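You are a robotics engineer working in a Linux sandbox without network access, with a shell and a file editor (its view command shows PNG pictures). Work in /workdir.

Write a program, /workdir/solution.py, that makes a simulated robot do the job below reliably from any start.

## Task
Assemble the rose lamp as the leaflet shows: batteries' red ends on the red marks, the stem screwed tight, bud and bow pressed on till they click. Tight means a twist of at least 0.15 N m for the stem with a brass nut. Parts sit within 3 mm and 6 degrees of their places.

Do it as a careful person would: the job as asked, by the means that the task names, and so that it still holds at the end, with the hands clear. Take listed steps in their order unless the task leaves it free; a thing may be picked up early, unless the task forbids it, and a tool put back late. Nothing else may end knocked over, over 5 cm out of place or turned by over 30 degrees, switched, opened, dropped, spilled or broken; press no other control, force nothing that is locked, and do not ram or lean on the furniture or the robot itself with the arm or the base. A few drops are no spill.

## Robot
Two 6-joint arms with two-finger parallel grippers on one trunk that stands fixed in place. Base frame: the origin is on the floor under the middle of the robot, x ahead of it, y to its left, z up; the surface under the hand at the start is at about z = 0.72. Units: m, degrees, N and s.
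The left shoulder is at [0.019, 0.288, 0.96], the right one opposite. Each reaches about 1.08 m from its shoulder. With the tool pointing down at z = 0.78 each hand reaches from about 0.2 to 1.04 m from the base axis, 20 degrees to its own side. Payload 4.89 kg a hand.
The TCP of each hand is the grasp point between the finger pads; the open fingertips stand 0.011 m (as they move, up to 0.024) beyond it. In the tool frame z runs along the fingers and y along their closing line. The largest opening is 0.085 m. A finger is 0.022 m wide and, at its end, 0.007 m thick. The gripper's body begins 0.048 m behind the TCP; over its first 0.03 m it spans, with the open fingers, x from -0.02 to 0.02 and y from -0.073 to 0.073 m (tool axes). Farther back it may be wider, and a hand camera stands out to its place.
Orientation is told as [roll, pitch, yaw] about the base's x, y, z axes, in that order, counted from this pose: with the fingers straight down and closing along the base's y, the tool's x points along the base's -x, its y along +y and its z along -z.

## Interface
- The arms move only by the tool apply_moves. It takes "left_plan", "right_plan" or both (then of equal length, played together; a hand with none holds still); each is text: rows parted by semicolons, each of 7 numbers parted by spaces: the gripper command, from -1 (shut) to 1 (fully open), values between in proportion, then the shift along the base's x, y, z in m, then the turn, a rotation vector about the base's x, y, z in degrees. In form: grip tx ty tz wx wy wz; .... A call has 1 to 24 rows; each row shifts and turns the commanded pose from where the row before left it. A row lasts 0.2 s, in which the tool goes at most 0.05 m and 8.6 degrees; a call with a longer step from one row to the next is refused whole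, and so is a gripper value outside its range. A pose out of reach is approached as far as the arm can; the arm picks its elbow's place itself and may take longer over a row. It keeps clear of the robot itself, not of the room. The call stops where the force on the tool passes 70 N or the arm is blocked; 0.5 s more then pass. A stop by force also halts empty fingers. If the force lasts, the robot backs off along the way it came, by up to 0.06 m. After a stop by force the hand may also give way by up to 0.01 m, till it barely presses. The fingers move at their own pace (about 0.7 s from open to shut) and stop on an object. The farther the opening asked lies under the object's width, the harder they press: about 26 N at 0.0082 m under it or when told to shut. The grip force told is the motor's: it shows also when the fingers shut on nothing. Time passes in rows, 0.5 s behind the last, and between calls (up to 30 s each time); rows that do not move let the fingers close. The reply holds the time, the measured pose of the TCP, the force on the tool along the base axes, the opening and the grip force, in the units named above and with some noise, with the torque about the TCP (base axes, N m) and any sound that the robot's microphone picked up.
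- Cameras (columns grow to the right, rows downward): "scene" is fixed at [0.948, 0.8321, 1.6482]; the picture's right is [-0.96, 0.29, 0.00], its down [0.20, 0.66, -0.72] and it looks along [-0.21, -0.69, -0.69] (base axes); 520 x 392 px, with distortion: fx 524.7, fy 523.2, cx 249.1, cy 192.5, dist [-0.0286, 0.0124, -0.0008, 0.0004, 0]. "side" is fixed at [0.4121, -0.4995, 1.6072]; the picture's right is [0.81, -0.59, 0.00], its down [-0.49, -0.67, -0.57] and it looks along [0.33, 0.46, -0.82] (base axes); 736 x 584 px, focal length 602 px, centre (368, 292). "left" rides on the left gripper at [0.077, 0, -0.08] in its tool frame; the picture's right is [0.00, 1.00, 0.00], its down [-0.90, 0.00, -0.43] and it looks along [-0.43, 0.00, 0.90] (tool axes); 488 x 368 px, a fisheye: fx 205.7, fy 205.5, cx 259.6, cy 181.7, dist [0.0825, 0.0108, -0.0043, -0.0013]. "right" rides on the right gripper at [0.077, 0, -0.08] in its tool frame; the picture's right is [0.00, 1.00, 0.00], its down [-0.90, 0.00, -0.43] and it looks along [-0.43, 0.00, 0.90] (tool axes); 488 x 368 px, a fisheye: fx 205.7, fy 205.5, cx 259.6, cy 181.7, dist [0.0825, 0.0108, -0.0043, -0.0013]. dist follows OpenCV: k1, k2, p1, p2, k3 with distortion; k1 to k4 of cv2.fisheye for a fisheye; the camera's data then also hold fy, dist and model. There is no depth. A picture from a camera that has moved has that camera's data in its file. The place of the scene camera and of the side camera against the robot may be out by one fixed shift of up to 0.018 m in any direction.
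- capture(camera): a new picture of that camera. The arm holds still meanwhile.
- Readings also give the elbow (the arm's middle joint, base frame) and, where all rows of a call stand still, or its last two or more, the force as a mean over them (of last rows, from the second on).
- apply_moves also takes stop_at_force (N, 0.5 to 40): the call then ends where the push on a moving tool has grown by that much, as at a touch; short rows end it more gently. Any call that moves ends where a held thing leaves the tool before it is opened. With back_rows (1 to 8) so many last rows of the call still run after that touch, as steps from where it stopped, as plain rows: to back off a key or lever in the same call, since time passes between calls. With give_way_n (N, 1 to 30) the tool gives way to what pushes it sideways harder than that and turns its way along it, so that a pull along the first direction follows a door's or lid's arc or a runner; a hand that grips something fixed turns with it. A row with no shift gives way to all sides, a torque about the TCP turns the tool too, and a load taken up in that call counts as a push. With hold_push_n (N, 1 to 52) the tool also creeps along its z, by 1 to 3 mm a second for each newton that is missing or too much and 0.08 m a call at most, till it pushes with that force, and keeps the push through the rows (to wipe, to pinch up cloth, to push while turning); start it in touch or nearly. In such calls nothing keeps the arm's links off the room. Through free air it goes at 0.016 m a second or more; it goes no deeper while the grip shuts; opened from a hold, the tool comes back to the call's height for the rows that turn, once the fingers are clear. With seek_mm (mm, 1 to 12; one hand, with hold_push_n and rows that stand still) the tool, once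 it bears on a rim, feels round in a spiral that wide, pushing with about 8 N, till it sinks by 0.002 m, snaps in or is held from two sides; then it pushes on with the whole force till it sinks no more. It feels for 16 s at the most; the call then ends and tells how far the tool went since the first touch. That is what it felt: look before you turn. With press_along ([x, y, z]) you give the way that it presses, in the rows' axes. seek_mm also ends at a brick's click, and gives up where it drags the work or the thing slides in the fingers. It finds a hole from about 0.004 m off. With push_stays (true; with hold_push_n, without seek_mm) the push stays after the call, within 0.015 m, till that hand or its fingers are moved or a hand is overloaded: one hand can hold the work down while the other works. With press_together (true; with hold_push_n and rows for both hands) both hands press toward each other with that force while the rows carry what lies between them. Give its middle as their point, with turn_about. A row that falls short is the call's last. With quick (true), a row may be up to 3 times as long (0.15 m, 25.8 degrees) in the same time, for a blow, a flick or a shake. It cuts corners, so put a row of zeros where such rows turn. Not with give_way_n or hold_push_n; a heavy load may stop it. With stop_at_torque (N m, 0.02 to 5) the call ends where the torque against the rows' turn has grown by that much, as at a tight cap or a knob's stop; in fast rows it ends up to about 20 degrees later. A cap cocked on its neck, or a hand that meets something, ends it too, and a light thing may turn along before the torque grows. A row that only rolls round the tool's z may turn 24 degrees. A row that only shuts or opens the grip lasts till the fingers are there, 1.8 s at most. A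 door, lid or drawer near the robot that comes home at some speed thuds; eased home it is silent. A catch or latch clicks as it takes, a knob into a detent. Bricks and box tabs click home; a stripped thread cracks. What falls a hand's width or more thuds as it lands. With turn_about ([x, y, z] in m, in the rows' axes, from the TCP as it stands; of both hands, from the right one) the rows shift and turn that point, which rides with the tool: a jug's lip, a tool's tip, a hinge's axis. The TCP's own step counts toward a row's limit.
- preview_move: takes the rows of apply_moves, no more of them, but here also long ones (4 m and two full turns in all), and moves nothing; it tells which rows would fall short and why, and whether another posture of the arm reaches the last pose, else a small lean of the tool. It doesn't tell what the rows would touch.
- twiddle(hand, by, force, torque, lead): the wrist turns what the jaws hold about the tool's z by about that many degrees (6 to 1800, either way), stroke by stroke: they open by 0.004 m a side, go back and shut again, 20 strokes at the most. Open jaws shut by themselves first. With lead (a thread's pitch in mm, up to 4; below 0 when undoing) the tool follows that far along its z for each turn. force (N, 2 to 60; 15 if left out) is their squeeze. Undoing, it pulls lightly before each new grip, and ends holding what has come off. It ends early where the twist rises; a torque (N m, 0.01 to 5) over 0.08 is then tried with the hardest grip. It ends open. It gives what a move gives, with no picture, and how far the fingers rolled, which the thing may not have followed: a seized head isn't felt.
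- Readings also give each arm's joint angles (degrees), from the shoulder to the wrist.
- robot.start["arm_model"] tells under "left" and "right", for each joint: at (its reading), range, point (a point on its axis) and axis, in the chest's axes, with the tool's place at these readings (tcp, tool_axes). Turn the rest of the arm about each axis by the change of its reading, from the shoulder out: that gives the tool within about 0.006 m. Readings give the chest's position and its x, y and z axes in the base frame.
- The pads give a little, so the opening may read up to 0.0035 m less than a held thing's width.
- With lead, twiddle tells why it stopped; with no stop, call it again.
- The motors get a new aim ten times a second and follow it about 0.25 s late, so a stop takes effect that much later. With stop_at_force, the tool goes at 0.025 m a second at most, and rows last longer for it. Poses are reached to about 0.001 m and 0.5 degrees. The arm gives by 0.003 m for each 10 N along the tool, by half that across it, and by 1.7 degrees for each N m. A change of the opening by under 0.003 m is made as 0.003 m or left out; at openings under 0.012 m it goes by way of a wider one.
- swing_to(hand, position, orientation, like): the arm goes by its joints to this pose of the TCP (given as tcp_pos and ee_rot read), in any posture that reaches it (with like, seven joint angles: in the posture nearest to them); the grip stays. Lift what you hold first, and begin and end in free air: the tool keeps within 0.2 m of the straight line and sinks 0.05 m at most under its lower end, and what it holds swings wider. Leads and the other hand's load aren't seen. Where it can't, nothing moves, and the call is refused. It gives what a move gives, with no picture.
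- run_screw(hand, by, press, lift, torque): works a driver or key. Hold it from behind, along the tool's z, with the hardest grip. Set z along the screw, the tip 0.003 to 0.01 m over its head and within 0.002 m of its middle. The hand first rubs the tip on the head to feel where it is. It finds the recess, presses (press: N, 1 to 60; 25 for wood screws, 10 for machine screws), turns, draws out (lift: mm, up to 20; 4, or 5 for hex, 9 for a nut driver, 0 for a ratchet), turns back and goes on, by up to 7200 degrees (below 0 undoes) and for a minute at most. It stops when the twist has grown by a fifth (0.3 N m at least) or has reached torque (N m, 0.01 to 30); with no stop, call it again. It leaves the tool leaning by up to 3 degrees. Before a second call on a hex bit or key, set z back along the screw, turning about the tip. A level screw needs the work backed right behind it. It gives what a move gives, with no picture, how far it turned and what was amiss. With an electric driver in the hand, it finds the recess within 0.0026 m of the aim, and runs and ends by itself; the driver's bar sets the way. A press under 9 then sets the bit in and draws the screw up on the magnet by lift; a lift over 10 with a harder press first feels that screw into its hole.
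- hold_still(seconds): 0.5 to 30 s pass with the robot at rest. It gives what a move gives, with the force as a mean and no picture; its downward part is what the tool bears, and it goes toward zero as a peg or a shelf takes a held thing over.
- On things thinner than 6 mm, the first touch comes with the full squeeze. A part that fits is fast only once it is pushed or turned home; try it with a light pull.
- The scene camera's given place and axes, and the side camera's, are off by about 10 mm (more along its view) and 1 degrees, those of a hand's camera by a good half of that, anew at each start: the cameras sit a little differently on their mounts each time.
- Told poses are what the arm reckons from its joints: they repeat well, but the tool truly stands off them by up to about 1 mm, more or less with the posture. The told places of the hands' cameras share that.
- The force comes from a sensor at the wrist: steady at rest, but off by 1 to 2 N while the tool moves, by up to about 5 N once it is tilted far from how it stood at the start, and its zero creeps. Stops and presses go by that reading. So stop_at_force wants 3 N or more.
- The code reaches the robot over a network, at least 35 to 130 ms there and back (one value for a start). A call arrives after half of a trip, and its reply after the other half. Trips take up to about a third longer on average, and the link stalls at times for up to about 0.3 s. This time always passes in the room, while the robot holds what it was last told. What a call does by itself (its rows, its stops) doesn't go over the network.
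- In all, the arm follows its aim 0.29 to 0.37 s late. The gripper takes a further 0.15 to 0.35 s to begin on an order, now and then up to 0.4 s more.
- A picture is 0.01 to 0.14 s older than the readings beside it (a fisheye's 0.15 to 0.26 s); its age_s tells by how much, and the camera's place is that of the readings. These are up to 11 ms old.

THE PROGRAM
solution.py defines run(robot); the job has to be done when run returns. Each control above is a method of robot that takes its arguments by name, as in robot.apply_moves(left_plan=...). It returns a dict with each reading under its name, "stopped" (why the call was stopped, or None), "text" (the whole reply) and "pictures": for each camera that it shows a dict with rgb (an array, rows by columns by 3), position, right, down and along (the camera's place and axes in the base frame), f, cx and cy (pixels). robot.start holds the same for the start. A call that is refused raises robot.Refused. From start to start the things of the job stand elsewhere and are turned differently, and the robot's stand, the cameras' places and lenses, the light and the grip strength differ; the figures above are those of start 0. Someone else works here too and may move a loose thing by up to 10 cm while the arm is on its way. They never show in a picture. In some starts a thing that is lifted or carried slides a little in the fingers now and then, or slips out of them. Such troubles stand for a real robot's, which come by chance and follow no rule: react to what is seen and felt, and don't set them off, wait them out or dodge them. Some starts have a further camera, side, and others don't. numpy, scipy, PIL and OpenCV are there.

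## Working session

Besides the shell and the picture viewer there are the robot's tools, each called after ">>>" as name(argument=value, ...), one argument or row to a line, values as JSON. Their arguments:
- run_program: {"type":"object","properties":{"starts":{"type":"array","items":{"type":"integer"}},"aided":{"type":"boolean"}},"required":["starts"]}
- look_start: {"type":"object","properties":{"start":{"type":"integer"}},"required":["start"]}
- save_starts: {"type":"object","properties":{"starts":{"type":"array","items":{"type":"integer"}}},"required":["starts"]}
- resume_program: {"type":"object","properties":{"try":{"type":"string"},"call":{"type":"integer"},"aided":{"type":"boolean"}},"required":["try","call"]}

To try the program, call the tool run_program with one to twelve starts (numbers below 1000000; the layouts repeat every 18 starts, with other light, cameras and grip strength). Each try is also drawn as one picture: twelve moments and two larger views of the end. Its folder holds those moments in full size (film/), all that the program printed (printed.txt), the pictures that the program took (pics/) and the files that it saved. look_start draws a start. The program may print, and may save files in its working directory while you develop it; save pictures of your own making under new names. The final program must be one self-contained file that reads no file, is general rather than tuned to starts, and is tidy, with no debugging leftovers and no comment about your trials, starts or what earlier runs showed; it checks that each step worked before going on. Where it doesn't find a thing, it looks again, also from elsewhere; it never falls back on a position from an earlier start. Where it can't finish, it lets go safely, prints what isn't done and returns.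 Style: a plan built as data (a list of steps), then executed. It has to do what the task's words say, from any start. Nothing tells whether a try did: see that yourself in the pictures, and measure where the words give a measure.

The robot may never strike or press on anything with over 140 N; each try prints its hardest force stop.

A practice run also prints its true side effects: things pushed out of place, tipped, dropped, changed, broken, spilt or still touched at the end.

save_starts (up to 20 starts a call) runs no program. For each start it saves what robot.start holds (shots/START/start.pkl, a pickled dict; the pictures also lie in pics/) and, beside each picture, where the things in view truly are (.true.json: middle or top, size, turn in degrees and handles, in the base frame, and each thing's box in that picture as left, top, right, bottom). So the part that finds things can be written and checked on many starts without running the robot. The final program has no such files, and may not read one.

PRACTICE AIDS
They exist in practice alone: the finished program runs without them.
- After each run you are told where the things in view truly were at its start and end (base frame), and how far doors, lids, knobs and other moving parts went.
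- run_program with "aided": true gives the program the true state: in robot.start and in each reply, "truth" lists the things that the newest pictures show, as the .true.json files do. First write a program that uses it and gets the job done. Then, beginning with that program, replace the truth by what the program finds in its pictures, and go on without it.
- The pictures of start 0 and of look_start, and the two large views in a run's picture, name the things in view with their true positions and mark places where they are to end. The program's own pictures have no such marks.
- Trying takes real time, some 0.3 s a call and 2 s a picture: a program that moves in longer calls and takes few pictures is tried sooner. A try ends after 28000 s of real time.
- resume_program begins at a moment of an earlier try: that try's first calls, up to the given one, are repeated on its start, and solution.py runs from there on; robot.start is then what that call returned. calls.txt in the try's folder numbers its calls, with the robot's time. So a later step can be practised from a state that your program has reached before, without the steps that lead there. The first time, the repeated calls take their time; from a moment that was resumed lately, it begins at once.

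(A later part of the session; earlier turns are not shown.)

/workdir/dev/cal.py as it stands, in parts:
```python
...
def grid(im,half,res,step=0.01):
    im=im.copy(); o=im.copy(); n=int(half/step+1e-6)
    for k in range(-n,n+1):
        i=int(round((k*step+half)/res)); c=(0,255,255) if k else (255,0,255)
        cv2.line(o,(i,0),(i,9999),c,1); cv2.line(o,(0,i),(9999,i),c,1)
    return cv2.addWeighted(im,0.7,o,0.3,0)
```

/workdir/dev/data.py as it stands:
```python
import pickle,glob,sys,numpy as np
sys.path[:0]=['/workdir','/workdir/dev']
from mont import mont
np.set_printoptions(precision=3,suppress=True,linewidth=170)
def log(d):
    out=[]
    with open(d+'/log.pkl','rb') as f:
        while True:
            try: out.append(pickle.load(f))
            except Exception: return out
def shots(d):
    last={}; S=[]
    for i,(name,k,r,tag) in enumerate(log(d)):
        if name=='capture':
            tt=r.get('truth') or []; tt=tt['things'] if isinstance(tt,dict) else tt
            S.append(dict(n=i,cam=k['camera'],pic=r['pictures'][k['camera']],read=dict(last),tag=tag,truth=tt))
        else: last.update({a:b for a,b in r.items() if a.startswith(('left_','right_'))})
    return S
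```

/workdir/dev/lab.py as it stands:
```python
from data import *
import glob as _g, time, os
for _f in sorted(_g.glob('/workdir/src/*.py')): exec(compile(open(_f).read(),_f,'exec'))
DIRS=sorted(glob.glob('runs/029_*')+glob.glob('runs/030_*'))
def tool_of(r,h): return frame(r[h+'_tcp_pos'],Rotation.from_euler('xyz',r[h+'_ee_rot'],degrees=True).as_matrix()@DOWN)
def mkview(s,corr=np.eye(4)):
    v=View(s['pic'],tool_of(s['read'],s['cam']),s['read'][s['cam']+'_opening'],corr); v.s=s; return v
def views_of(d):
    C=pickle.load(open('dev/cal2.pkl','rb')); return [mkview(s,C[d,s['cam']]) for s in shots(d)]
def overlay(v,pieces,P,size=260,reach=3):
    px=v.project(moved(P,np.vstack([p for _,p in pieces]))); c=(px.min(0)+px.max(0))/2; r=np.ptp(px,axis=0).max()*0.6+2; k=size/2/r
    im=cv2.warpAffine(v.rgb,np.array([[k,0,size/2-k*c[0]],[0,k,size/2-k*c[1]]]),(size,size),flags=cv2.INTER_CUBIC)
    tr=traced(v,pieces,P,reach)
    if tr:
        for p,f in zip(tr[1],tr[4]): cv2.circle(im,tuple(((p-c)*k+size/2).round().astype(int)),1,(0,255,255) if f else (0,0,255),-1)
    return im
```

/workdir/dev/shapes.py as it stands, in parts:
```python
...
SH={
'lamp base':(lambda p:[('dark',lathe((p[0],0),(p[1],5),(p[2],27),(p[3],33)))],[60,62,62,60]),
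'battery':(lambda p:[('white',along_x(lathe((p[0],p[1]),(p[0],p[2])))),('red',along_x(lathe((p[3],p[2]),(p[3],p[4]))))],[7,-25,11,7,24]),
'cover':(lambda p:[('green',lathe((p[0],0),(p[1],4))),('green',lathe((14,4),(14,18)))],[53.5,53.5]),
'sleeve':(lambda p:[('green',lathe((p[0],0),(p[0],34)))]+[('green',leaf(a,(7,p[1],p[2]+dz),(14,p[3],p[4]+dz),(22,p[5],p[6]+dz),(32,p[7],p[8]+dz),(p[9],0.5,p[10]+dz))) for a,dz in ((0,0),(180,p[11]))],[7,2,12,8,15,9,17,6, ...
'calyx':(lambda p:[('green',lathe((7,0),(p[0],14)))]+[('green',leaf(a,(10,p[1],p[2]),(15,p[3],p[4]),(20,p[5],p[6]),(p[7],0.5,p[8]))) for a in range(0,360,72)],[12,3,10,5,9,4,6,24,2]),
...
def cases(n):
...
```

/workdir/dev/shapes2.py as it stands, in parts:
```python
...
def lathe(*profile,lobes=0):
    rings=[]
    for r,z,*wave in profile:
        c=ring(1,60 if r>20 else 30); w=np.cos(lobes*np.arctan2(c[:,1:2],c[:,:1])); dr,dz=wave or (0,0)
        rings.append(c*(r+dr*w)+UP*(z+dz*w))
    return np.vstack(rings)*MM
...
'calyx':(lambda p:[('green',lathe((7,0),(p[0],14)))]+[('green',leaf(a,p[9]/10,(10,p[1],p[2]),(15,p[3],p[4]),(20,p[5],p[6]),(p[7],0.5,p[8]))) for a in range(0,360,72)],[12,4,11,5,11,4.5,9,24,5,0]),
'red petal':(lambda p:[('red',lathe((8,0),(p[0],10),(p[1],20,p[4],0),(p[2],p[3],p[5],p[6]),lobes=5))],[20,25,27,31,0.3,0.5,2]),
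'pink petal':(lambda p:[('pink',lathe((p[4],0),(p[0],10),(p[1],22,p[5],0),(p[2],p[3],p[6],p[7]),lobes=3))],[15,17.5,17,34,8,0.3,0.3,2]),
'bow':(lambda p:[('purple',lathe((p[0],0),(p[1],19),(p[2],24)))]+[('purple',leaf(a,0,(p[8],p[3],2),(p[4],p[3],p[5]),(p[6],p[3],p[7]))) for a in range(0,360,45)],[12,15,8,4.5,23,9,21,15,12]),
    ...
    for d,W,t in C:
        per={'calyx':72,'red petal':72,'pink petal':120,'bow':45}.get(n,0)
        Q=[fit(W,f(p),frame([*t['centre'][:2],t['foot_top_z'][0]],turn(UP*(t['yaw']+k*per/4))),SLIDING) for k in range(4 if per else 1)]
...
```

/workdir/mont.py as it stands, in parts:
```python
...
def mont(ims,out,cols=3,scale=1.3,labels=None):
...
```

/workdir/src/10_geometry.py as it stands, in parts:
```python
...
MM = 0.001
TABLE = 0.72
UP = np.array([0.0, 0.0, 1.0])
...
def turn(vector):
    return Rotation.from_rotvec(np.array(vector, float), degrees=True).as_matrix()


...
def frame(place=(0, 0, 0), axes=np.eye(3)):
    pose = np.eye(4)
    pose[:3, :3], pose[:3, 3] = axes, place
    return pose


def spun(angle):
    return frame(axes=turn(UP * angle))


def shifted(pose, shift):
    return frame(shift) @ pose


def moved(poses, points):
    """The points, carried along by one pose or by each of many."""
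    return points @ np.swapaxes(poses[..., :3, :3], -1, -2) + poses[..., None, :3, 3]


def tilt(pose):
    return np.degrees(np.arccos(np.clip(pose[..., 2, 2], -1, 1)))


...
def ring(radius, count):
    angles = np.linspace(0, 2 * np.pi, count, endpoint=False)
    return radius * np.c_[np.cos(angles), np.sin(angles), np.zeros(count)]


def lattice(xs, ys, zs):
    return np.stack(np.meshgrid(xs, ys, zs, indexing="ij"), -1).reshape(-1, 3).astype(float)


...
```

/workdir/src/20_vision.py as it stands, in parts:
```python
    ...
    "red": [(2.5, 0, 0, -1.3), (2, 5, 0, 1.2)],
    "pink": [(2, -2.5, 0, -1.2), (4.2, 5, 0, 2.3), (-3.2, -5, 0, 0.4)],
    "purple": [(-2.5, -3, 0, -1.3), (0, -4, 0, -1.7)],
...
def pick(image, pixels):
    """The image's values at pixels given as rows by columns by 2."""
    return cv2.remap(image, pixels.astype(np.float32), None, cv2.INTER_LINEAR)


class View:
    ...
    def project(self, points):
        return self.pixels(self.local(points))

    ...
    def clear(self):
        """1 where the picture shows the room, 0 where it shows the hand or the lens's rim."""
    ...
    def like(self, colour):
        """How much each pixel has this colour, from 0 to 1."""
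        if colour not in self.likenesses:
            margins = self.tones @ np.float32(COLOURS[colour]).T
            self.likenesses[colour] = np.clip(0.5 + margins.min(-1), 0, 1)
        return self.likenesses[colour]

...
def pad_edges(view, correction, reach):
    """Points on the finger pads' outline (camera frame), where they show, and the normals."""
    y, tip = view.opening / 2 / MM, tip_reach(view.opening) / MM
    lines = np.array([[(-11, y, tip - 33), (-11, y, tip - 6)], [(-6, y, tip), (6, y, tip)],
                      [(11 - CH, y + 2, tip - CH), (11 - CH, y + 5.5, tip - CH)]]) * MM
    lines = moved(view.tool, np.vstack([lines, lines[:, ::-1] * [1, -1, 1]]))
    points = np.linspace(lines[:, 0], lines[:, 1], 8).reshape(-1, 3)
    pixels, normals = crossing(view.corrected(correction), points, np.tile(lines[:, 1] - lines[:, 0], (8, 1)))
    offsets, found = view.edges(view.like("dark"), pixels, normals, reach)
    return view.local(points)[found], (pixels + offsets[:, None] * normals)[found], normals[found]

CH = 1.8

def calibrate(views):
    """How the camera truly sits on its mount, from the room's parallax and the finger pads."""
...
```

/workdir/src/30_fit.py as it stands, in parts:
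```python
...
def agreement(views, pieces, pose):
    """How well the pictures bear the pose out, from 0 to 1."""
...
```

View /workdir/v/a.png

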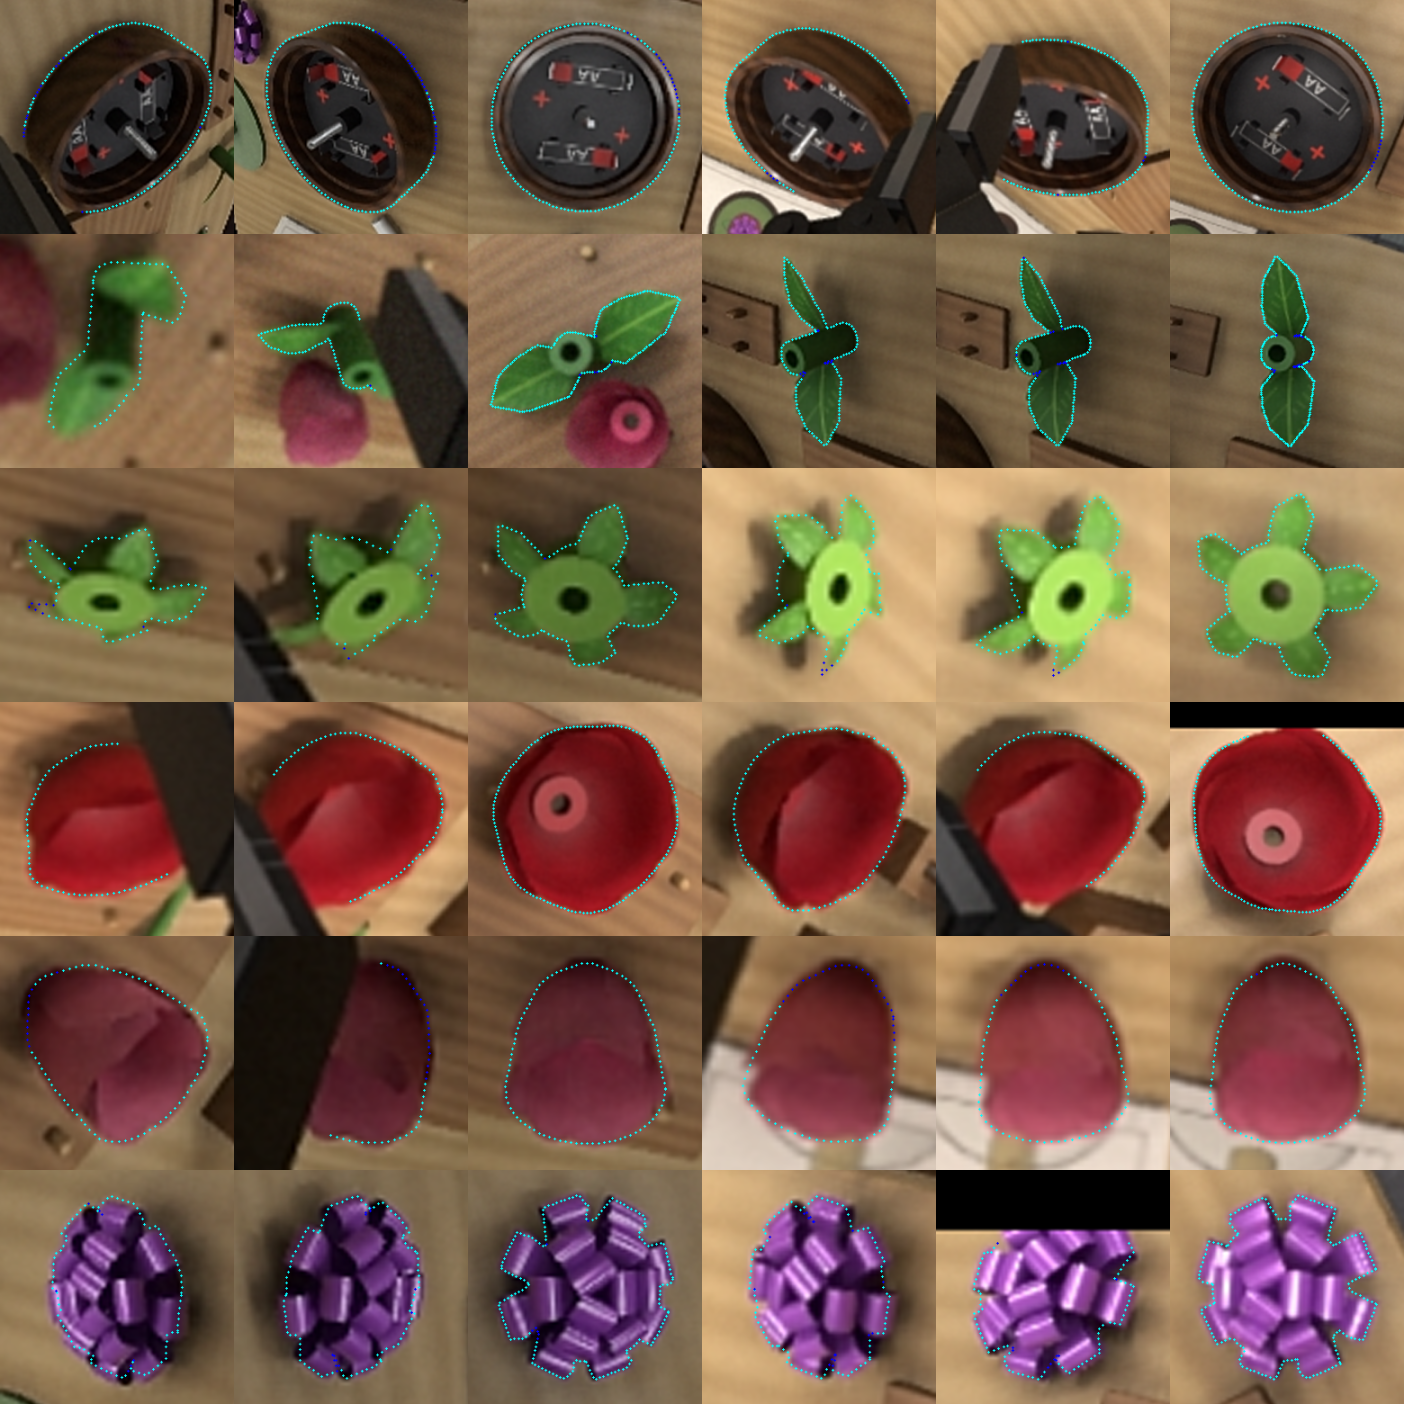

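```bash
cd /workdir && export OMP_NUM_THREADS=1; sed -i "s/lobes=3))\],\[15,17.5,17,34,8,0.3,0.3,2\]/lobes=4))],[13.6,16.6,17.7,37,7,0,0.6,0]/; s/'pink petal':120/'pink petal':90/" dev/shapes2.py; ./py dev/shapes2.py 'pink petal'
cat > /tmp/a.py <<'E'
from shapes2 import *
E={}
for n,pieces in (('lamp base',[('brown',lathe((62,0),(62,31),(61,33)))]),('lamp base ',[('dark',lathe((62,0),(62,31),(61,33)))]),('cover',SH['cover'][0]([53.5,53.5]))):
    for d,W,t in cases(n.strip()):
        P=frame([*t['centre'][:2],0.72]); e=np.array([(fit([v],pieces,P,SLIDING)[:2,3]-P[:2,3])/MM for v in W]); E.setdefault(n,[]).append(e-e.mean(0))
        print(n,d[-2:],e.mean(0).round(2),(e-e.mean(0)).ravel().round(2),[round(agreement([v],pieces,fit([v],pieces,P,SLIDING)),2) for v in W][0])
for n in E: print(n,np.std(E[n]))
E
./py /tmp/a.py
```

```text
pink petal 7 [13.4 16.5 17.5 38.7  5.4 -0.5  0.9 -0.3] 
   err [-0.1  -0.28 -0.08] [0.34 0.6  0.52] agree [0.67 0.75 0.78] tilt err [1.  4.7 7.3] [39. 40. 41. 36. 38. 38. 34.]
lamp base 18 [ 0.87 -0.54] [ 0.23 -0.17  0.26 -0.47 -0.49  0.64] 0.67
lamp base 19 [-0.45 -0.02] [ 0.18 -0.18  0.44 -0.81 -0.62  0.99] 0.59
lamp base 21 [0.24 0.73] [-0.04 -0.3   0.13 -0.19 -0.09  0.49] 0.71
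lamp base 27 [-0.42  0.31] [-0.13 -0.08  0.24 -0.33 -0.11  0.4 ] 0.74
lamp base 20 [-0.9   1.25] [ 0.21 -0.07  0.59 -0.73 -0.81  0.79] 0.6
lamp base 22 [0.05 0.82] [ 0.38 -0.14  0.45 -0.73 -0.84  0.87] 0.64
lamp base 23 [-0.28 -0.69] [ 0.3   0.07 -0.05 -0.43 -0.25  0.36] 0.73
lamp base 24 [-0.18 -0.45] [ 0.41  0.17  0.3  -0.71 -0.7   0.54] 0.56
lamp base 25 [ 0.47 -0.44] [ 0.33 -0.02  0.16 -0.67 -0.48  0.69] 0.7
lamp base 26 [0.55 0.63] [-0.03 -0.06  0.31 -0.57 -0.28  0.63] 0.8
lamp base 30 [ 0.07 -0.72] [ 0.23 -0.21  0.45 -0.82 -0.68  1.04] 0.63
lamp base 34 [-0.19  0.42] [-0.02  0.03  0.19 -0.52 -0.18  0.49] 0.76
lamp base  18 [ 2.23 -0.96] [-1.16  0.26 -1.08 -0.06  2.24 -0.2 ] 0.67
lamp base  19 [-0.46 -0.08] [ 0.18 -0.1   0.52 -0.62 -0.7   0.71] 0.59
lamp base  21 [ 1.   -0.16] [-0.8   0.63 -0.68  0.68  1.48 -1.31] 0.72
lamp base  27 [ 0.64 -0.42] [-1.18  0.66 -0.88  0.4   2.06 -1.06] 0.75
lamp base  20 [-0.27  0.86] [-0.42  0.36  0.   -0.32  0.41 -0.04] 0.6
lamp base  22 [1.12 0.25] [-0.84  0.47 -0.58 -0.07  1.42 -0.4 ] 0.65
lamp base  23 [-0.31 -0.76] [ 0.23  0.1  -0.05 -0.34 -0.18  0.23] 0.75
lamp base  24 [0.93 0.92] [-0.77 -1.21 -0.76 -1.8   1.53  3.01] 0.6
lamp base  25 [ 1.97 -0.28] [-1.24 -0.15 -1.37 -0.85  2.6   1.  ] 0.7
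lamp base  26 [1.64 0.04] [-1.11  0.56 -0.78  0.05  1.89 -0.61] 0.8
lamp base  30 [ 0.42 -0.99] [-0.12  0.07  0.11 -0.48  0.02  0.41] 0.63
lamp base  34 [-0.24  0.38] [-0.1   0.1   0.24 -0.46 -0.13  0.37] 0.75
cover 18 [ 0.82 -0.99] [ 0.22  0.1  -0.06 -0.19 -0.16  0.09] 0.91
cover 19 [ 0.01 -0.68] [ 0.08  0.06  0.13 -0.13 -0.21  0.07] 0.87
cover 27 [ 0.56 -0.3 ] [-0.22 -0.2   0.11  0.06  0.11  0.14] 0.91
cover 20 [0.1  0.49] [ 0.18 -0.   -0.06 -0.27 -0.12  0.27] 0.89
cover 22 [-0.33  0.53] [ 0.06 -0.07  0.07 -0.25 -0.13  0.32] 0.91
cover 23 [-0.09 -0.08] [-0.04 -0.17 -0.09 -0.01  0.14  0.18] 0.92
cover 24 [-0.17 -0.61] [ 0.12  0.15  0.17 -0.2  -0.29  0.05] 0.91
cover 25 [-0.54 -0.  ] [-0.03 -0.08 -0.07 -0.01  0.1   0.1 ] 0.92
cover 26 [0.23 0.76] [-0.29 -0.18  0.15  0.06  0.13  0.12] 0.93
cover 30 [ 0.14 -0.96] [ 0.09  0.35  0.19 -0.15 -0.28 -0.2 ] 0.86
lamp base 0.4710370228993543
lamp base  0.9417681353047727
cover 0.16055665596347807
```

```bash
cd /workdir && python - <<'E'
s=open('src/20_vision.py').read()
s=s.replace('''"pink": [(2, -2.5, 0, -1.2), (4.2, 5, 0, 2.3), (-3.2, -5, 0, 0.4)],''','''"pink": [(2, -2.5, 0, -1.2), (4.2, 5, 0, 2.3)],''')
s=s.replace("\nCH = 1.8\n","\n").replace("(11 - CH, y + 2, tip - CH), (11 - CH, y + 5.5, tip - CH)","(9.2, y + 2, tip - 1.8), (9.2, y + 5.5, tip - 1.8)")
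open('src/20_vision.py','w').write(s)
E
cat > src/25_parts.py <<'E'


# ---------------------------------------------------------------- the kit

def lathe(*profile, lobes=0):
    """A round body from (radius, height) or (radius, height, depth of its lobes), in mm."""
    circle = ring(1, 60 if max(cut[0] for cut in profile) > 20 else 32)
    wave = np.cos(lobes * np.arctan2(circle[:, 1:2], circle[:, :1]))
    return np.vstack([circle * (r + sum(depth) * wave) + UP * z for r, z, *depth in profile]) * MM


def blade(angle, twist, *ribs, lift=0):
    """A leaf or loop from ribs (distance from the axis, half width, height), in mm."""
    points = [(x, side * y, lift + z + side * y * twist) for x, y, z in ribs for side in (1, -1)]
    return moved(spun(angle), np.array(points) * MM)


def cell(start, end):
    return lathe((6.8, start), (6.8, end))[:, [2, 0, 1]] + UP * 7 * MM


@dataclass(eq=False)
class Part:
    name: str
    pieces: list            # convex pieces: (colour, points)
    period: float = 0       # its shape repeats after this turn; 0 for a round part
    rests: tuple = (0,)     # tilts at which it can lie on a table

    @cached_property
    def points(self):
        return np.vstack([points for _, points in self.pieces])

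    def middle(self, pose):
        return moved(pose, UP * (self.points[:, 2].min() + self.points[:, 2].max()) / 2)[0]

    def rest_poses(self):
        for lean in self.rests:
            span = 360 if lean % 180 else self.period or 1
            for heading in np.arange(0, span, 15):
                for spin in (90, 270) if lean % 180 and self.period == 360 else (0,):
                    pose = spun(heading) @ frame(axes=turn([0, lean, 0])) @ spun(spin)
                    lowest = moved(pose, self.points)[:, 2].min() if lean else 0
                    yield shifted(pose, UP * (TABLE + 0.003 - lowest))


LEAF = (7, 5.7, 13.8), (14, 11.3, 18.3), (22, 10.4, 22.5), (32, 8.3, 23.6), (40.7, 0.5, 25.6)
SEPAL = (10, 4.2, 13.4), (15, 4.9, 13.6), (20, 4.9, 11.3), (23.9, 0.5, 7.8)
LOOP = (8, 5.1, 2), (24.1, 5.1, 13.8), (21.2, 5.1, 17.9)
CELL = [("white", cell(-24.4, 10.5)), ("red", cell(10.5, 23.6))]

BASE = Part("base", [("brown", lathe((62.4, 0), (62, 27), (61.6, 33)))])
BATTERIES = [Part(name, CELL, 360) for name in ("first battery", "second battery")]
COVER = Part("cover", [("green", lathe((53.5, 0), (53.5, 4))), ("green", lathe((14, 4), (14, 18)))])
STEM = Part("stem", [("gold", lathe((12.7, 0), (12.7, 13))), ("green", lathe((3.5, 13), (3.5, 77.6)))], 0, (98, 0))
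SLEEVE = Part("sleeve", [("green", lathe((7.1, 0), (7.1, 34))), ("green", blade(0, -0.32, *LEAF)),
                         ("green", blade(180, -0.32, *LEAF, lift=5.8))], 360, (0, 90, 180))
CALYX = Part("calyx", [("green", lathe((7, 0), (12.4, 14)))]
             + [("green", blade(72 * i, -0.29, *SEPAL)) for i in range(5)], 72, (0, 180))
RED_CUP = Part("red cup", [("red", lathe((8, 0), (20.8, 10), (25.8, 20, 0.6), (27.8, 34.6, -1), lobes=5))], 72, (0, 45, 180))
PINK_CUP = Part("pink cup", [("pink", lathe((7, 0), (13.4, 10), (16.5, 22, -0.5), (17.5, 38.3, 0.9), lobes=4))], 90, (0, 80, 180))
BUD = Part("bud", [("cream", lathe((5.3, 0), (8.1, 9), (8.6, 18), (8.7, 34), (7.6, 40), (3.7, 43.6)))], 0, (90, 0))
DOME = Part("dome", [("gold", lathe((10.7, 160.5), (10.7, 179))), ("gold", lathe((6, 179), (6, 186)))])
BOW = Part("bow", [("purple", lathe((12, 0), (18, 19), (8, 25)))]
           + [("purple", blade(45 * i, 0, *LOOP)) for i in range(8)], 45, (0, 40, 150, 180))
KIT = [BASE, DOME, COVER, *BATTERIES, STEM, SLEEVE, CALYX, RED_CUP, PINK_CUP, BUD, BOW]
E
cat > src/35_find.py <<'E'


GRID = 0.003
GROUND = lattice(np.arange(0.45, 1.2, GRID), np.arange(-0.66, 0.66, GRID), 0).reshape(250, -1, 3)


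def cells(points):
    """Rows and columns of the table's grid under the points."""
    index = np.rint((points[..., :2] - GROUND[0, 0, :2]) / GRID).astype(np.int32)
    return np.clip(index, 0, np.int32(GROUND.shape[:2]) - 1)


def overhead(views, colour, points):
    """How much a level grid of points has a colour, judged mostly from the steepest views."""
    total, weights = np.zeros((2, *points.shape[:2]), np.float32)
    for view in views:
        pixels, away = view.project(points), view.pose[:3, 3] - points
        weight = pick(view.clear, pixels) * away[..., 2] ** 2 / (away ** 2).sum(-1) ** 3
        total += weight * pick(view.like(colour), pixels)
        weights += weight
    return total / (weights + 1e-3)


def best_views(views, point, count=5):
    seeing = [view for view in views if pick(view.clear, view.project(point)[None, None]) > 0.5]
    return sorted(seeing, key=lambda view: np.linalg.norm(view.pose[:3, 3] - point))[:count]


def find(views, part, allowed):
    """The part's pose, if the pictures show it on one of the allowed cells of the grid."""
    left, top, width, height = cv2.boundingRect(np.uint8(allowed))
    window = np.s_[max(top - 24, 0):top + height + 24, max(left - 24, 0):left + width + 24]
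    ground, maps, poses, scores = GROUND[window], {}, [], []
    for pose in part.rest_poses():
        middle = part.middle(pose)
        poses.append(shifted(pose, -middle * [1, 1, 0]))
        matches = []
        for colour in dict(part.pieces):
            stamp = np.zeros((49, 49), np.float32)
            for points in (points for other, points in part.pieces if other == colour):
                corners = np.rint(moved(poses[-1], points)[:, 1::-1] / GRID + 24).astype(np.int32)
                cv2.fillConvexPoly(stamp, cv2.convexHull(corners), 1)
            rim = cv2.dilate(stamp, np.ones((5, 5))) - stamp
            key = colour, round(middle[2], 2)
            if key not in maps:
                maps[key] = overhead(views, colour, ground + UP * key[1])
            matches.append(cv2.filter2D(maps[key], -1, stamp / stamp.sum() - rim / rim.sum()))
        scores.append((np.min(matches, axis=0) + np.mean(matches, axis=0)) / 2 * allowed[window])
    scores, best, found = np.array(scores), 0.36, None
    for _ in range(4):
        _, row, column = np.unravel_index(scores.argmax(), scores.shape)
        near = np.linalg.norm(ground - ground[row, column], axis=-1) < 0.02
        chosen, local = best_views(views, ground[row, column] + part.middle(poses[0])), scores[:, near]
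        if local.max() < 0.08 or best > 0.55:
            break
        ranked = np.argsort(-local.max(1))
        for lean in part.rests if len(chosen) > 1 else ():
            for i in [i for i in ranked if abs(tilt(poses[i]) - lean) < 1][:4]:
                pose = fit(chosen, part.pieces, shifted(poses[i], ground[near][local[i].argmax()]), STANDING, (9, 6, 4))
                pose = fit(chosen, part.pieces, pose, STANDING if part is DOME else FREE, (4, 3, 3))
                score = agreement(chosen, part.pieces, pose)
                DBG2.append((lean, round(local[i].max(), 2), round(score, 2), round(tilt(pose)), pose))
                if score > best:
                    best, found = score, pose
        scores[:, near] = 0
    return found
DBG2 = []
E
cat > dev/t_find.py <<'E'
from lab import *
import lab
TN={'base':'lamp base','first battery':'battery','second battery':'battery','stem':'brass','red cup':'red petal','pink cup':'pink petal'}
for d in DIRS[int(sys.argv[1])::2]:
    V=[v for v in views_of(d) if v.s['tag']=='survey']; allowed=np.ones(GROUND.shape[:2],bool); t0=time.time(); out=[]
    for part in KIT:
        DBG2.clear(); P=find(V,part,allowed); T=[t for v in V for t in v.s['truth'] if TN.get(part.name,part.name) in t['name']]
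        mv='' if len({tuple(np.round(t['centre'],2)) for t in T})==1+('batt' in part.name) else '(moved)'
        if P is None: out.append(f'\n   !!{part.name}{mv} none {T[0]["centre"]} {sorted([x[:4] for x in DBG2],key=lambda x:-x[2])[:1]}'.replace('np.float64','').replace('np.float32','')); continue
        c=part.middle(P); t=min(T,key=lambda t:np.linalg.norm(t['centre'][:2]-c[:2])); e=np.linalg.norm(t['centre'][:2]-c[:2])/MM
        allowed&=np.linalg.norm(GROUND[...,:2]-c[:2],axis=-1)>(0.06 if part is BASE else 0.012)
        a=max(x[2] for x in DBG2); bad=e>3.5 or abs(tilt(P)-t['tilt'])>12 and 'batt' not in part.name
        out.append(f'{part.name[:4]} {a:.2f}' if not bad else f'\n   !!{part.name}{mv} a={a:.2f} e={e:.0f} tilt {tilt(P):.0f}/{t["tilt"]} at {c}')
    print(d[-2:],round(time.time()-t0),*out,flush=True)
E
export OMP_NUM_THREADS=1; (./py dev/t_find.py 0 > /tmp/o0 2>&1 & ./py dev/t_find.py 1 > /tmp/o1 2>&1; wait); cat /tmp/o0 /tmp/o1
```

```text
18 11 base 0.80 dome 0.72 cove 0.93 firs 0.80 seco 0.78 
   !!stem a=0.81 e=4 tilt 98/98 at [ 0.845 -0.152  0.728] 
   !!sleeve(moved) none [0.69, 0.044, 0.747] [(0, (0.24), (0.34), 1)] caly 0.80 red  0.88 pink 0.85 bud 0.77 bow 0.64
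21 9 base 0.85 dome 0.77 cove 0.96 firs 0.80 seco 0.79 
   !!stem a=0.84 e=4 tilt 98/98 at [0.667 0.287 0.729] slee 0.79 caly 0.89 red  0.90 pink 0.92 bud 0.81 bow 0.74
20 10 base 0.83 dome 0.79 cove 0.94 firs 0.80 seco 0.78 stem 0.82 slee 0.78 caly 0.90 red  0.87 pink 0.87 bud 0.80 bow 0.76
23 9 base 0.74 dome 0.74 cove 0.95 firs 0.78 seco 0.78 stem 0.81 slee 0.77 caly 0.85 red  0.87 pink 0.87 bud 0.83 bow 0.73
25 9 base 0.86 dome 0.80 cove 0.93 firs 0.78 seco 0.80 stem 0.87 slee 0.77 caly 0.81 red  0.88 pink 0.86 bud 0.79 bow 0.73
30 9 base 0.85 
   !!dome a=0.36 e=672 tilt 0/0 at [0.785 0.206 0.89 ] cove 0.88 firs 0.82 seco 0.78 stem 0.78 slee 0.80 caly 0.84 red  0.89 pink 0.86 bud 0.76 bow 0.70
19 9 base 0.78 
   !!dome a=0.44 e=728 tilt 0/0 at [0.786 0.436 0.89 ] cove 0.95 firs 0.78 seco 0.72 
   !!stem a=0.91 e=4 tilt 98/98 at [0.659 0.264 0.731] slee 0.81 caly 0.86 red  0.85 pink 0.84 bud 0.89 bow 0.72
27 9 base 0.73 dome 0.75 cove 0.92 firs 0.76 seco 0.79 stem 0.87 slee 0.79 caly 0.87 red  0.84 pink 0.83 bud 0.73 bow 0.74
22 9 base 0.87 
   !!dome a=0.41 e=694 tilt 0/0 at [0.835 0.383 0.889] cove 0.93 firs 0.81 seco 0.62 
   !!stem a=0.81 e=4 tilt 90/90 at [0.742 0.09  0.734] slee 0.80 caly 0.86 red  0.86 pink 0.86 bud 0.82 bow 0.67
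24 9 base 0.61 dome 0.78 cove 0.93 firs 0.75 seco 0.77 stem 0.85 slee 0.80 caly 0.87 red  0.91 pink 0.75 bud 0.81 bow 0.73
26 10 base 0.77 dome 0.65 cove 0.89 firs 0.73 seco 0.72 
   !!stem a=0.79 e=4 tilt 100/98 at [ 0.893 -0.019  0.728] slee 0.75 caly 0.74 red  0.78 pink 0.63 bud 0.48 bow 0.70
34 9 base 0.86 
   !!dome none [0.676, -0.204, 0.813] [(0, (0.52), (0.32), 0)] cove 0.97 firs 0.77 seco 0.76 
   !!stem a=0.89 e=4 tilt 98/98 at [0.593 0.271 0.729] slee 0.78 caly 0.85 red  0.86 pink 0.84 bud 0.83 bow 0.75
```

```bash
cd /workdir && cat > /tmp/a.py <<'E'
from lab import *
ims=[]
for d in (DIRS[1],DIRS[4],DIRS[9],DIRS[11]):
    V=[v for v in views_of(d) if v.s['tag']=='survey']; G=GROUND+UP*TABLE
    tot=0;ws=0
    for v in V:
        px=v.project(G); away=v.pose[:3,3]-G; w=pick(v.clear,px)*(away[...,2]**2/(away**2).sum(-1))**8; tot=tot+w[...,None]*pick(v.rgb,px); ws=ws+w
    ims.append((tot/(ws[...,None]+1e-9)).astype(np.uint8))
    t,w,p,g=(overhead(V,c,G) for c in ('table','wood','white','gold'))
    ims.append((np.dstack([w,t,p])*255).astype(np.uint8))
mont(ims,'v/a.png',2,1.6)
E
./py /tmp/a.py
```

```text
(no output)
```

View /workdir/v/a.png

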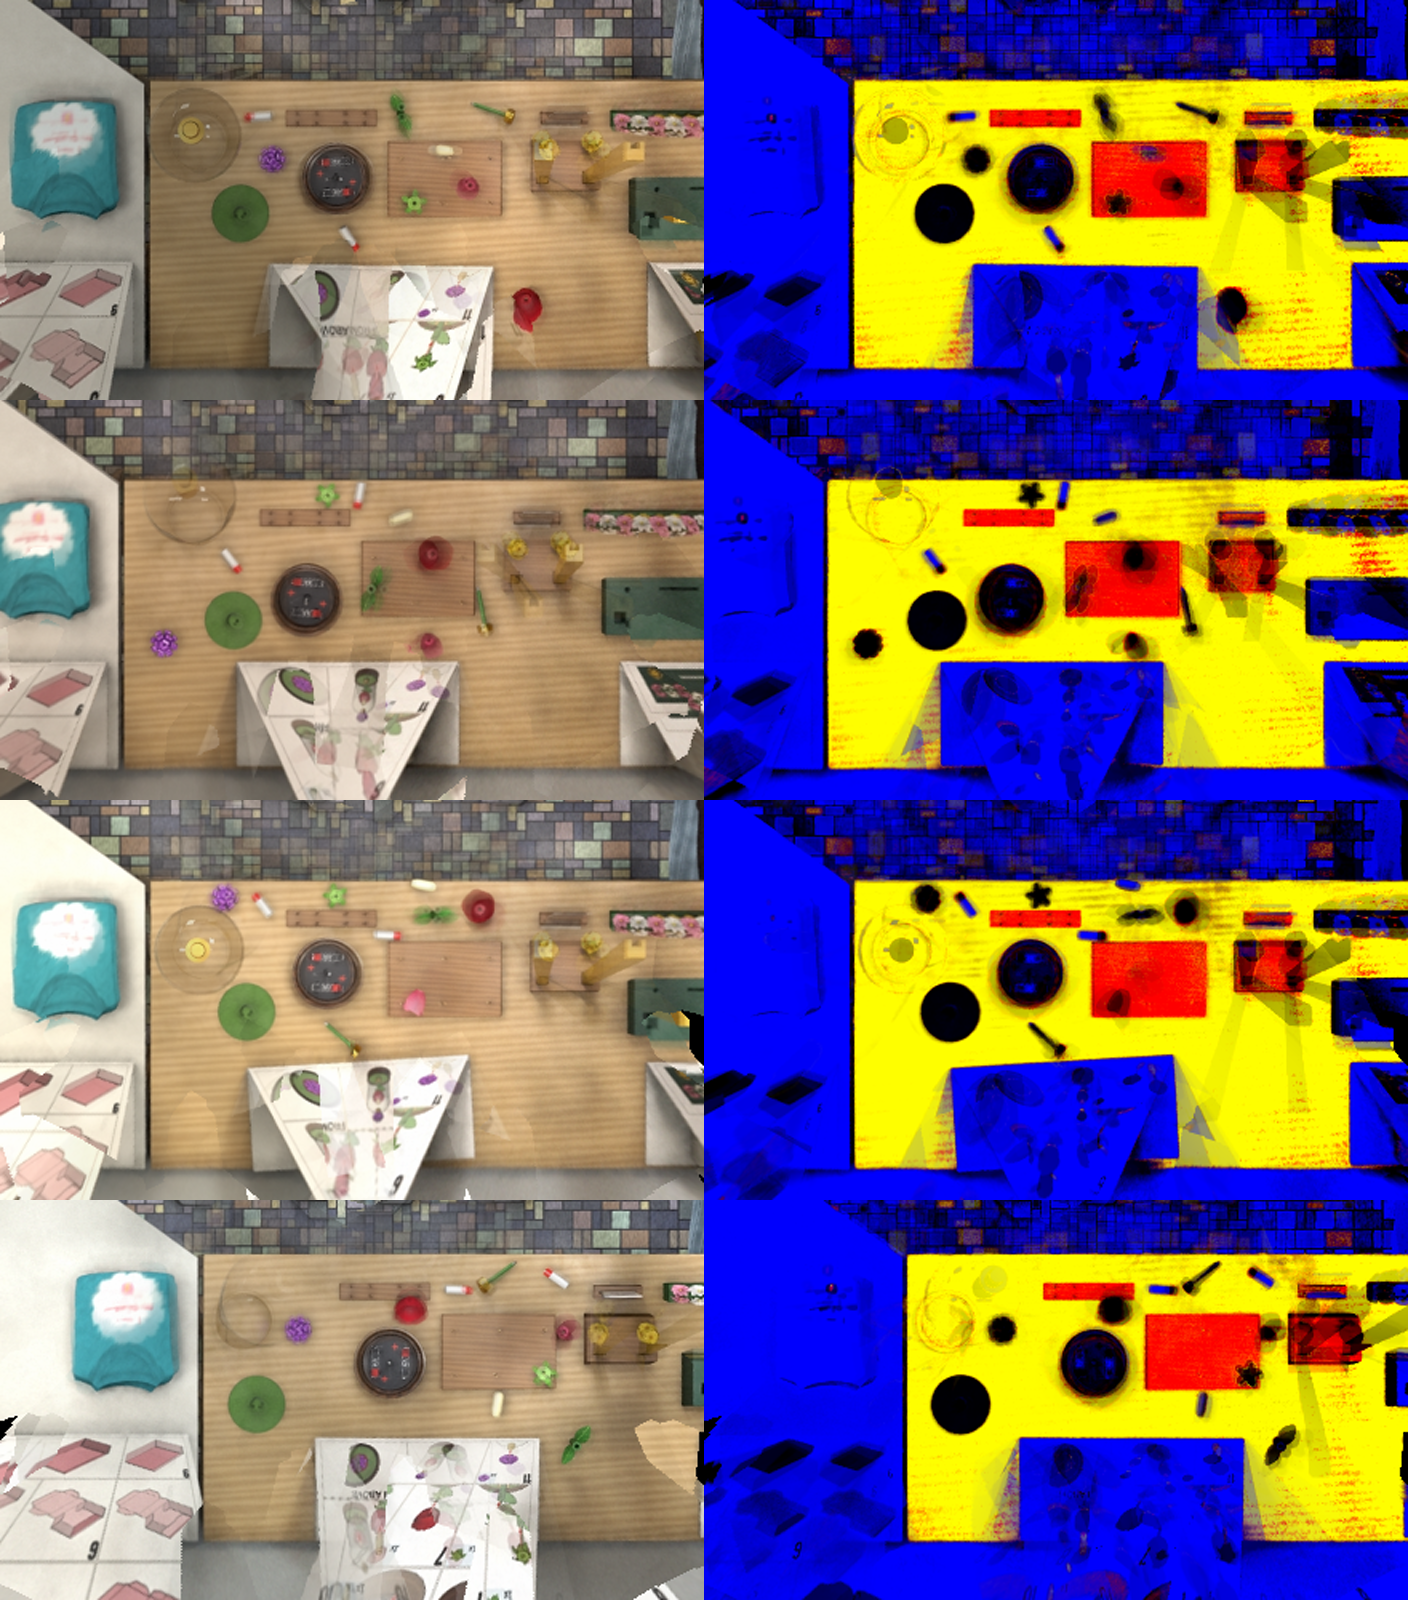

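```bash
cd /workdir && cat > /tmp/a.py <<'E'
from lab import *
for d in DIRS:
    last={}; prev=None
    for s in shots(d):
        for t in s['truth']:
            n=t['name']
            if any(k in n for k in('battery','posy','post','shirt')): continue
            if n in last and np.linalg.norm(np.subtract(t['centre'],last[n][0]))>0.01:
                print(d[-2:],n,last[n][0],'->',t['centre'],t['tilt'],'yaw',last[n][2],t['yaw'],'| before:',last[n][1]['n'],last[n][1]['tag'],last[n][1]['read'][last[n][1]['cam']+'_tcp_pos'],'after:',s['n'],s['tag'],s['read'][s['cam']+'_tcp_pos'])
            last[n]=t['centre'],s,t['yaw']
E
./py /tmp/a.py; cat dev/lib0.py; sed -n 1,200p dev/e16.py
```

```text
18 sleeve with two leaves [0.69, 0.044, 0.747] -> [0.733, 0.058, 0.747] 0 yaw -87.0 -91.0 | before: 30 white battery with a red end [0.6429, 0.069, 0.8302] after: 32 white battery with a red end [0.6815, -0.034, 0.8301]
24 clear dome [0.653, -0.293, 0.813] -> [0.641, -0.238, 0.813] 0 yaw 120.0 119.0 | before: 52 pale green calyx [0.8007, 0.1053, 0.8299] after: 54 clear dome [0.653, -0.2934, 0.96]
26 narrow pink petal cup [0.764, 0.142, 0.749] -> [0.819, 0.116, 0.745] 80 yaw -134.0 -119.0 | before: 28 white battery with a red end [0.7011, 0.0658, 0.8299] after: 30 white battery with a red end [0.7526, 0.1432, 0.8299]
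import numpy as np, cv2, pickle, time
from scipy.spatial.transform import Rotation as Rot
DOWN=np.diag([-1.,1.,-1.])
def rv(v): return Rot.from_rotvec(np.asarray(v,float),degrees=True).as_matrix()
def Rz(a): return rv([0,0,a])
def Ry(a): return rv([0,a,0])
def Rx(a): return rv([a,0,0])
def logR(R): return Rot.from_matrix(R).as_rotvec(degrees=True)
class Bot:
    def __init__(s,robot):
        s.r=robot; s.last=robot.start; s.g={h:s.last[h+'_opening']/0.0425-1 for h in('left','right')}
        for h in s.g:
            s.g[h]=min(1,s.g[h])
            if s.last[h+'_finger_force']>5: s.g[h]=-1
        s.shots=[]; s.T={}; s.note(robot.start)
    def note(s,r):
        s.last={**s.last,**r}
        open('texts.txt','a').write(r['text']+'\n'+str([k for k in r if not k.startswith(('left','right'))])+'\n=====\n')
        extra=[x[:400] for x in r['text'].split('\n') if not x.startswith(('left_','right_','chest','time','taken')) and 'joints allow' not in x and 'changed by as much' not in x and 'stops so far' not in x]
        if extra: print('  >>',r.get('time'),str(extra)[:330])
        if r.get('truth'):
            tt=r['truth']; tt=tt['things'] if isinstance(tt,dict) else tt
            new={}
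            for t in tt: new.setdefault(t['name'],[]).append(t)
            s.T.update(new)
        return r
    def tr(s,key):
        return [t for n in s.T if key in n for t in s.T[n]]
    def ptr(s,*keys):
        for k in keys:
            for t in s.tr(k): print('   TRUE',t['name'],t['centre'],t['yaw'],t['tilt'],t['foot_top_z'])
    def pose(s,h):
        return np.array(s.last[h+'_tcp_pos']), Rot.from_euler('xyz',s.last[h+'_ee_rot'],degrees=True).as_matrix()@DOWN
    def show(s,h,tag=''):
        l=s.last
        extra=[x for x in l['text'].split('\n') if not x.startswith(('left_','right_','chest','time')) and 'joints allow' not in x and 'changed by as much' not in x and 'stops so far' not in x]
        print(tag,'t',l['time'],h,l[h+'_tcp_pos'],l[h+'_ee_rot'],'F',l[h+'_ft_force'],'M',l[h+'_moment'],'op',l[h+'_opening'],l[h+'_finger_force'])
    def rows(s,h,rows,**k):
        txt='; '.join(' '.join('%.5f'%x for x in r) for r in rows)
        return s.note(s.r.apply_moves(**{h+'_plan':txt},**k))
    def go(s,h,p=None,R=None,step=0.045,turn=8,still=0,**k):
        p0,R0=s.pose(h)
        p=p0 if p is None else np.array(p,float); R=R0 if R is None else R
        w=logR(R@R0.T); d=p-p0
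        n=max(1,int(np.ceil(max(np.linalg.norm(d)/step,np.linalg.norm(w)/turn))))
        rows=[[s.g[h],*(d/n),*(w/n)]]*n+[[s.g[h],0,0,0,0,0,0]]*still
        for i in range(0,len(rows),24):
            r=s.rows(h,rows[i:i+24],**k)
            if r['stopped']: break
        return r
    def by(s,h,d,**k): return s.go(h,s.pose(h)[0]+d,**k)
    def grip(s,h,w):
        s.g[h]=float(np.clip(w/0.0425-1,-1,1))
        return s.rows(h,[[s.g[h],0,0,0,0,0,0]])
    def cap(s,cam,tag=''):
        r=s.note(s.r.capture(camera=cam))
        s.shots.append(dict(tag=tag,cam=cam,pic=r['pictures'][cam],read={k:v for k,v in s.last.items() if k not in('pictures','arm_model')}))
        return r
    def save(s): pickle.dump(s.shots,open('shots.pkl','wb'))
CAMP=np.array([0.077,0,-0.08]); CAMZ=np.array([-0.4293,0,0.9031])
def look(b,h,target,dist,R,tag=''):
    p=np.array(target)-R@CAMZ*dist-R@CAMP
    b.go(h,p,R,still=3); b.show(h,tag); b.cap(h,tag)
def wrap(a): return (a+180)%360-180
np.set_printoptions(suppress=True,precision=3,linewidth=200)
def sidelook(b,h,c,tag,yaws=(20,),z=0.82):
    for yaw in yaws:
        R=Rz(yaw)@Ry(-55)@DOWN; p=np.array([*c[:2],z])-R@CAMZ*0.16-R@CAMP
        b.go(h,p+[0,0,0.1],R); b.go(h,p,R,still=3); b.cap(h,tag+' side'); b.go(h,p+[0,0,0.1],R)
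def toplook(b,h,c,tag,yaw,d=0.12):
    R=Rz(yaw)@Ry(12)@DOWN; p=np.array(c)+[0,0,d]-R@CAMP
    b.go(h,[*p[:2],max(p[2],0.92)],R); b.go(h,p,R,still=3); b.cap(h,tag+' top'); b.by(h,[0,0,0.04])
def brief(b,h,tag):
    l=b.last; print(tag,l[h+'_tcp_pos'],'F',l[h+'_ft_force'],'op',l[h+'_opening'],l[h+'_finger_force'])
def run(robot):
  b=Bot(robot); h='right'; key='pink petal'
  try:
    L=np.array([0.8172,-0.0860]); c=np.array([0.7192,0.001,0.72]); R=DOWN
    w=0.05; tip=0.026; b.grip(h,w); z=0.72+tip+0.0243
    b.go(h,[*c[:2],0.95],R); b.go(h,[*c[:2],z+0.05],R,still=2); b.go(h,[*c[:2],z],R,step=0.005,stop_at_force=4)
    b.grip(h,0); brief(b,h,'grip'); b.go(h,[*c[:2],0.93],R,still=3); b.cap(h,'up'); b.ptr(key,'lamp base')
    b.go(h,[*L,0.93],R); b.go(h,[*L,0.85+tip+0.0243],R,still=3)
    b.go(h,[*L,0.8],R,step=0.004,stop_at_force=4); brief(b,h,'seat'); b.cap(h,'seat'); b.ptr(key,'red petal')
    b.grip(h,0.039); brief(b,h,'open'); b.go(h,[*L,0.93],R); b.grip(h,0.085); b.cap(h,'left'); b.ptr(key)
    toplook(b,h,[*L,0.87],'lamp',20,0.13)
    sidelook(b,h,L,key)
    c=np.array([0.669,0.09,0.729])
    b.go(h,[0.62,0.05,0.95],DOWN)
    toplook(b,h,c,'bud',0,0.125); b.ptr('bud')
  finally:
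    b.save()
```

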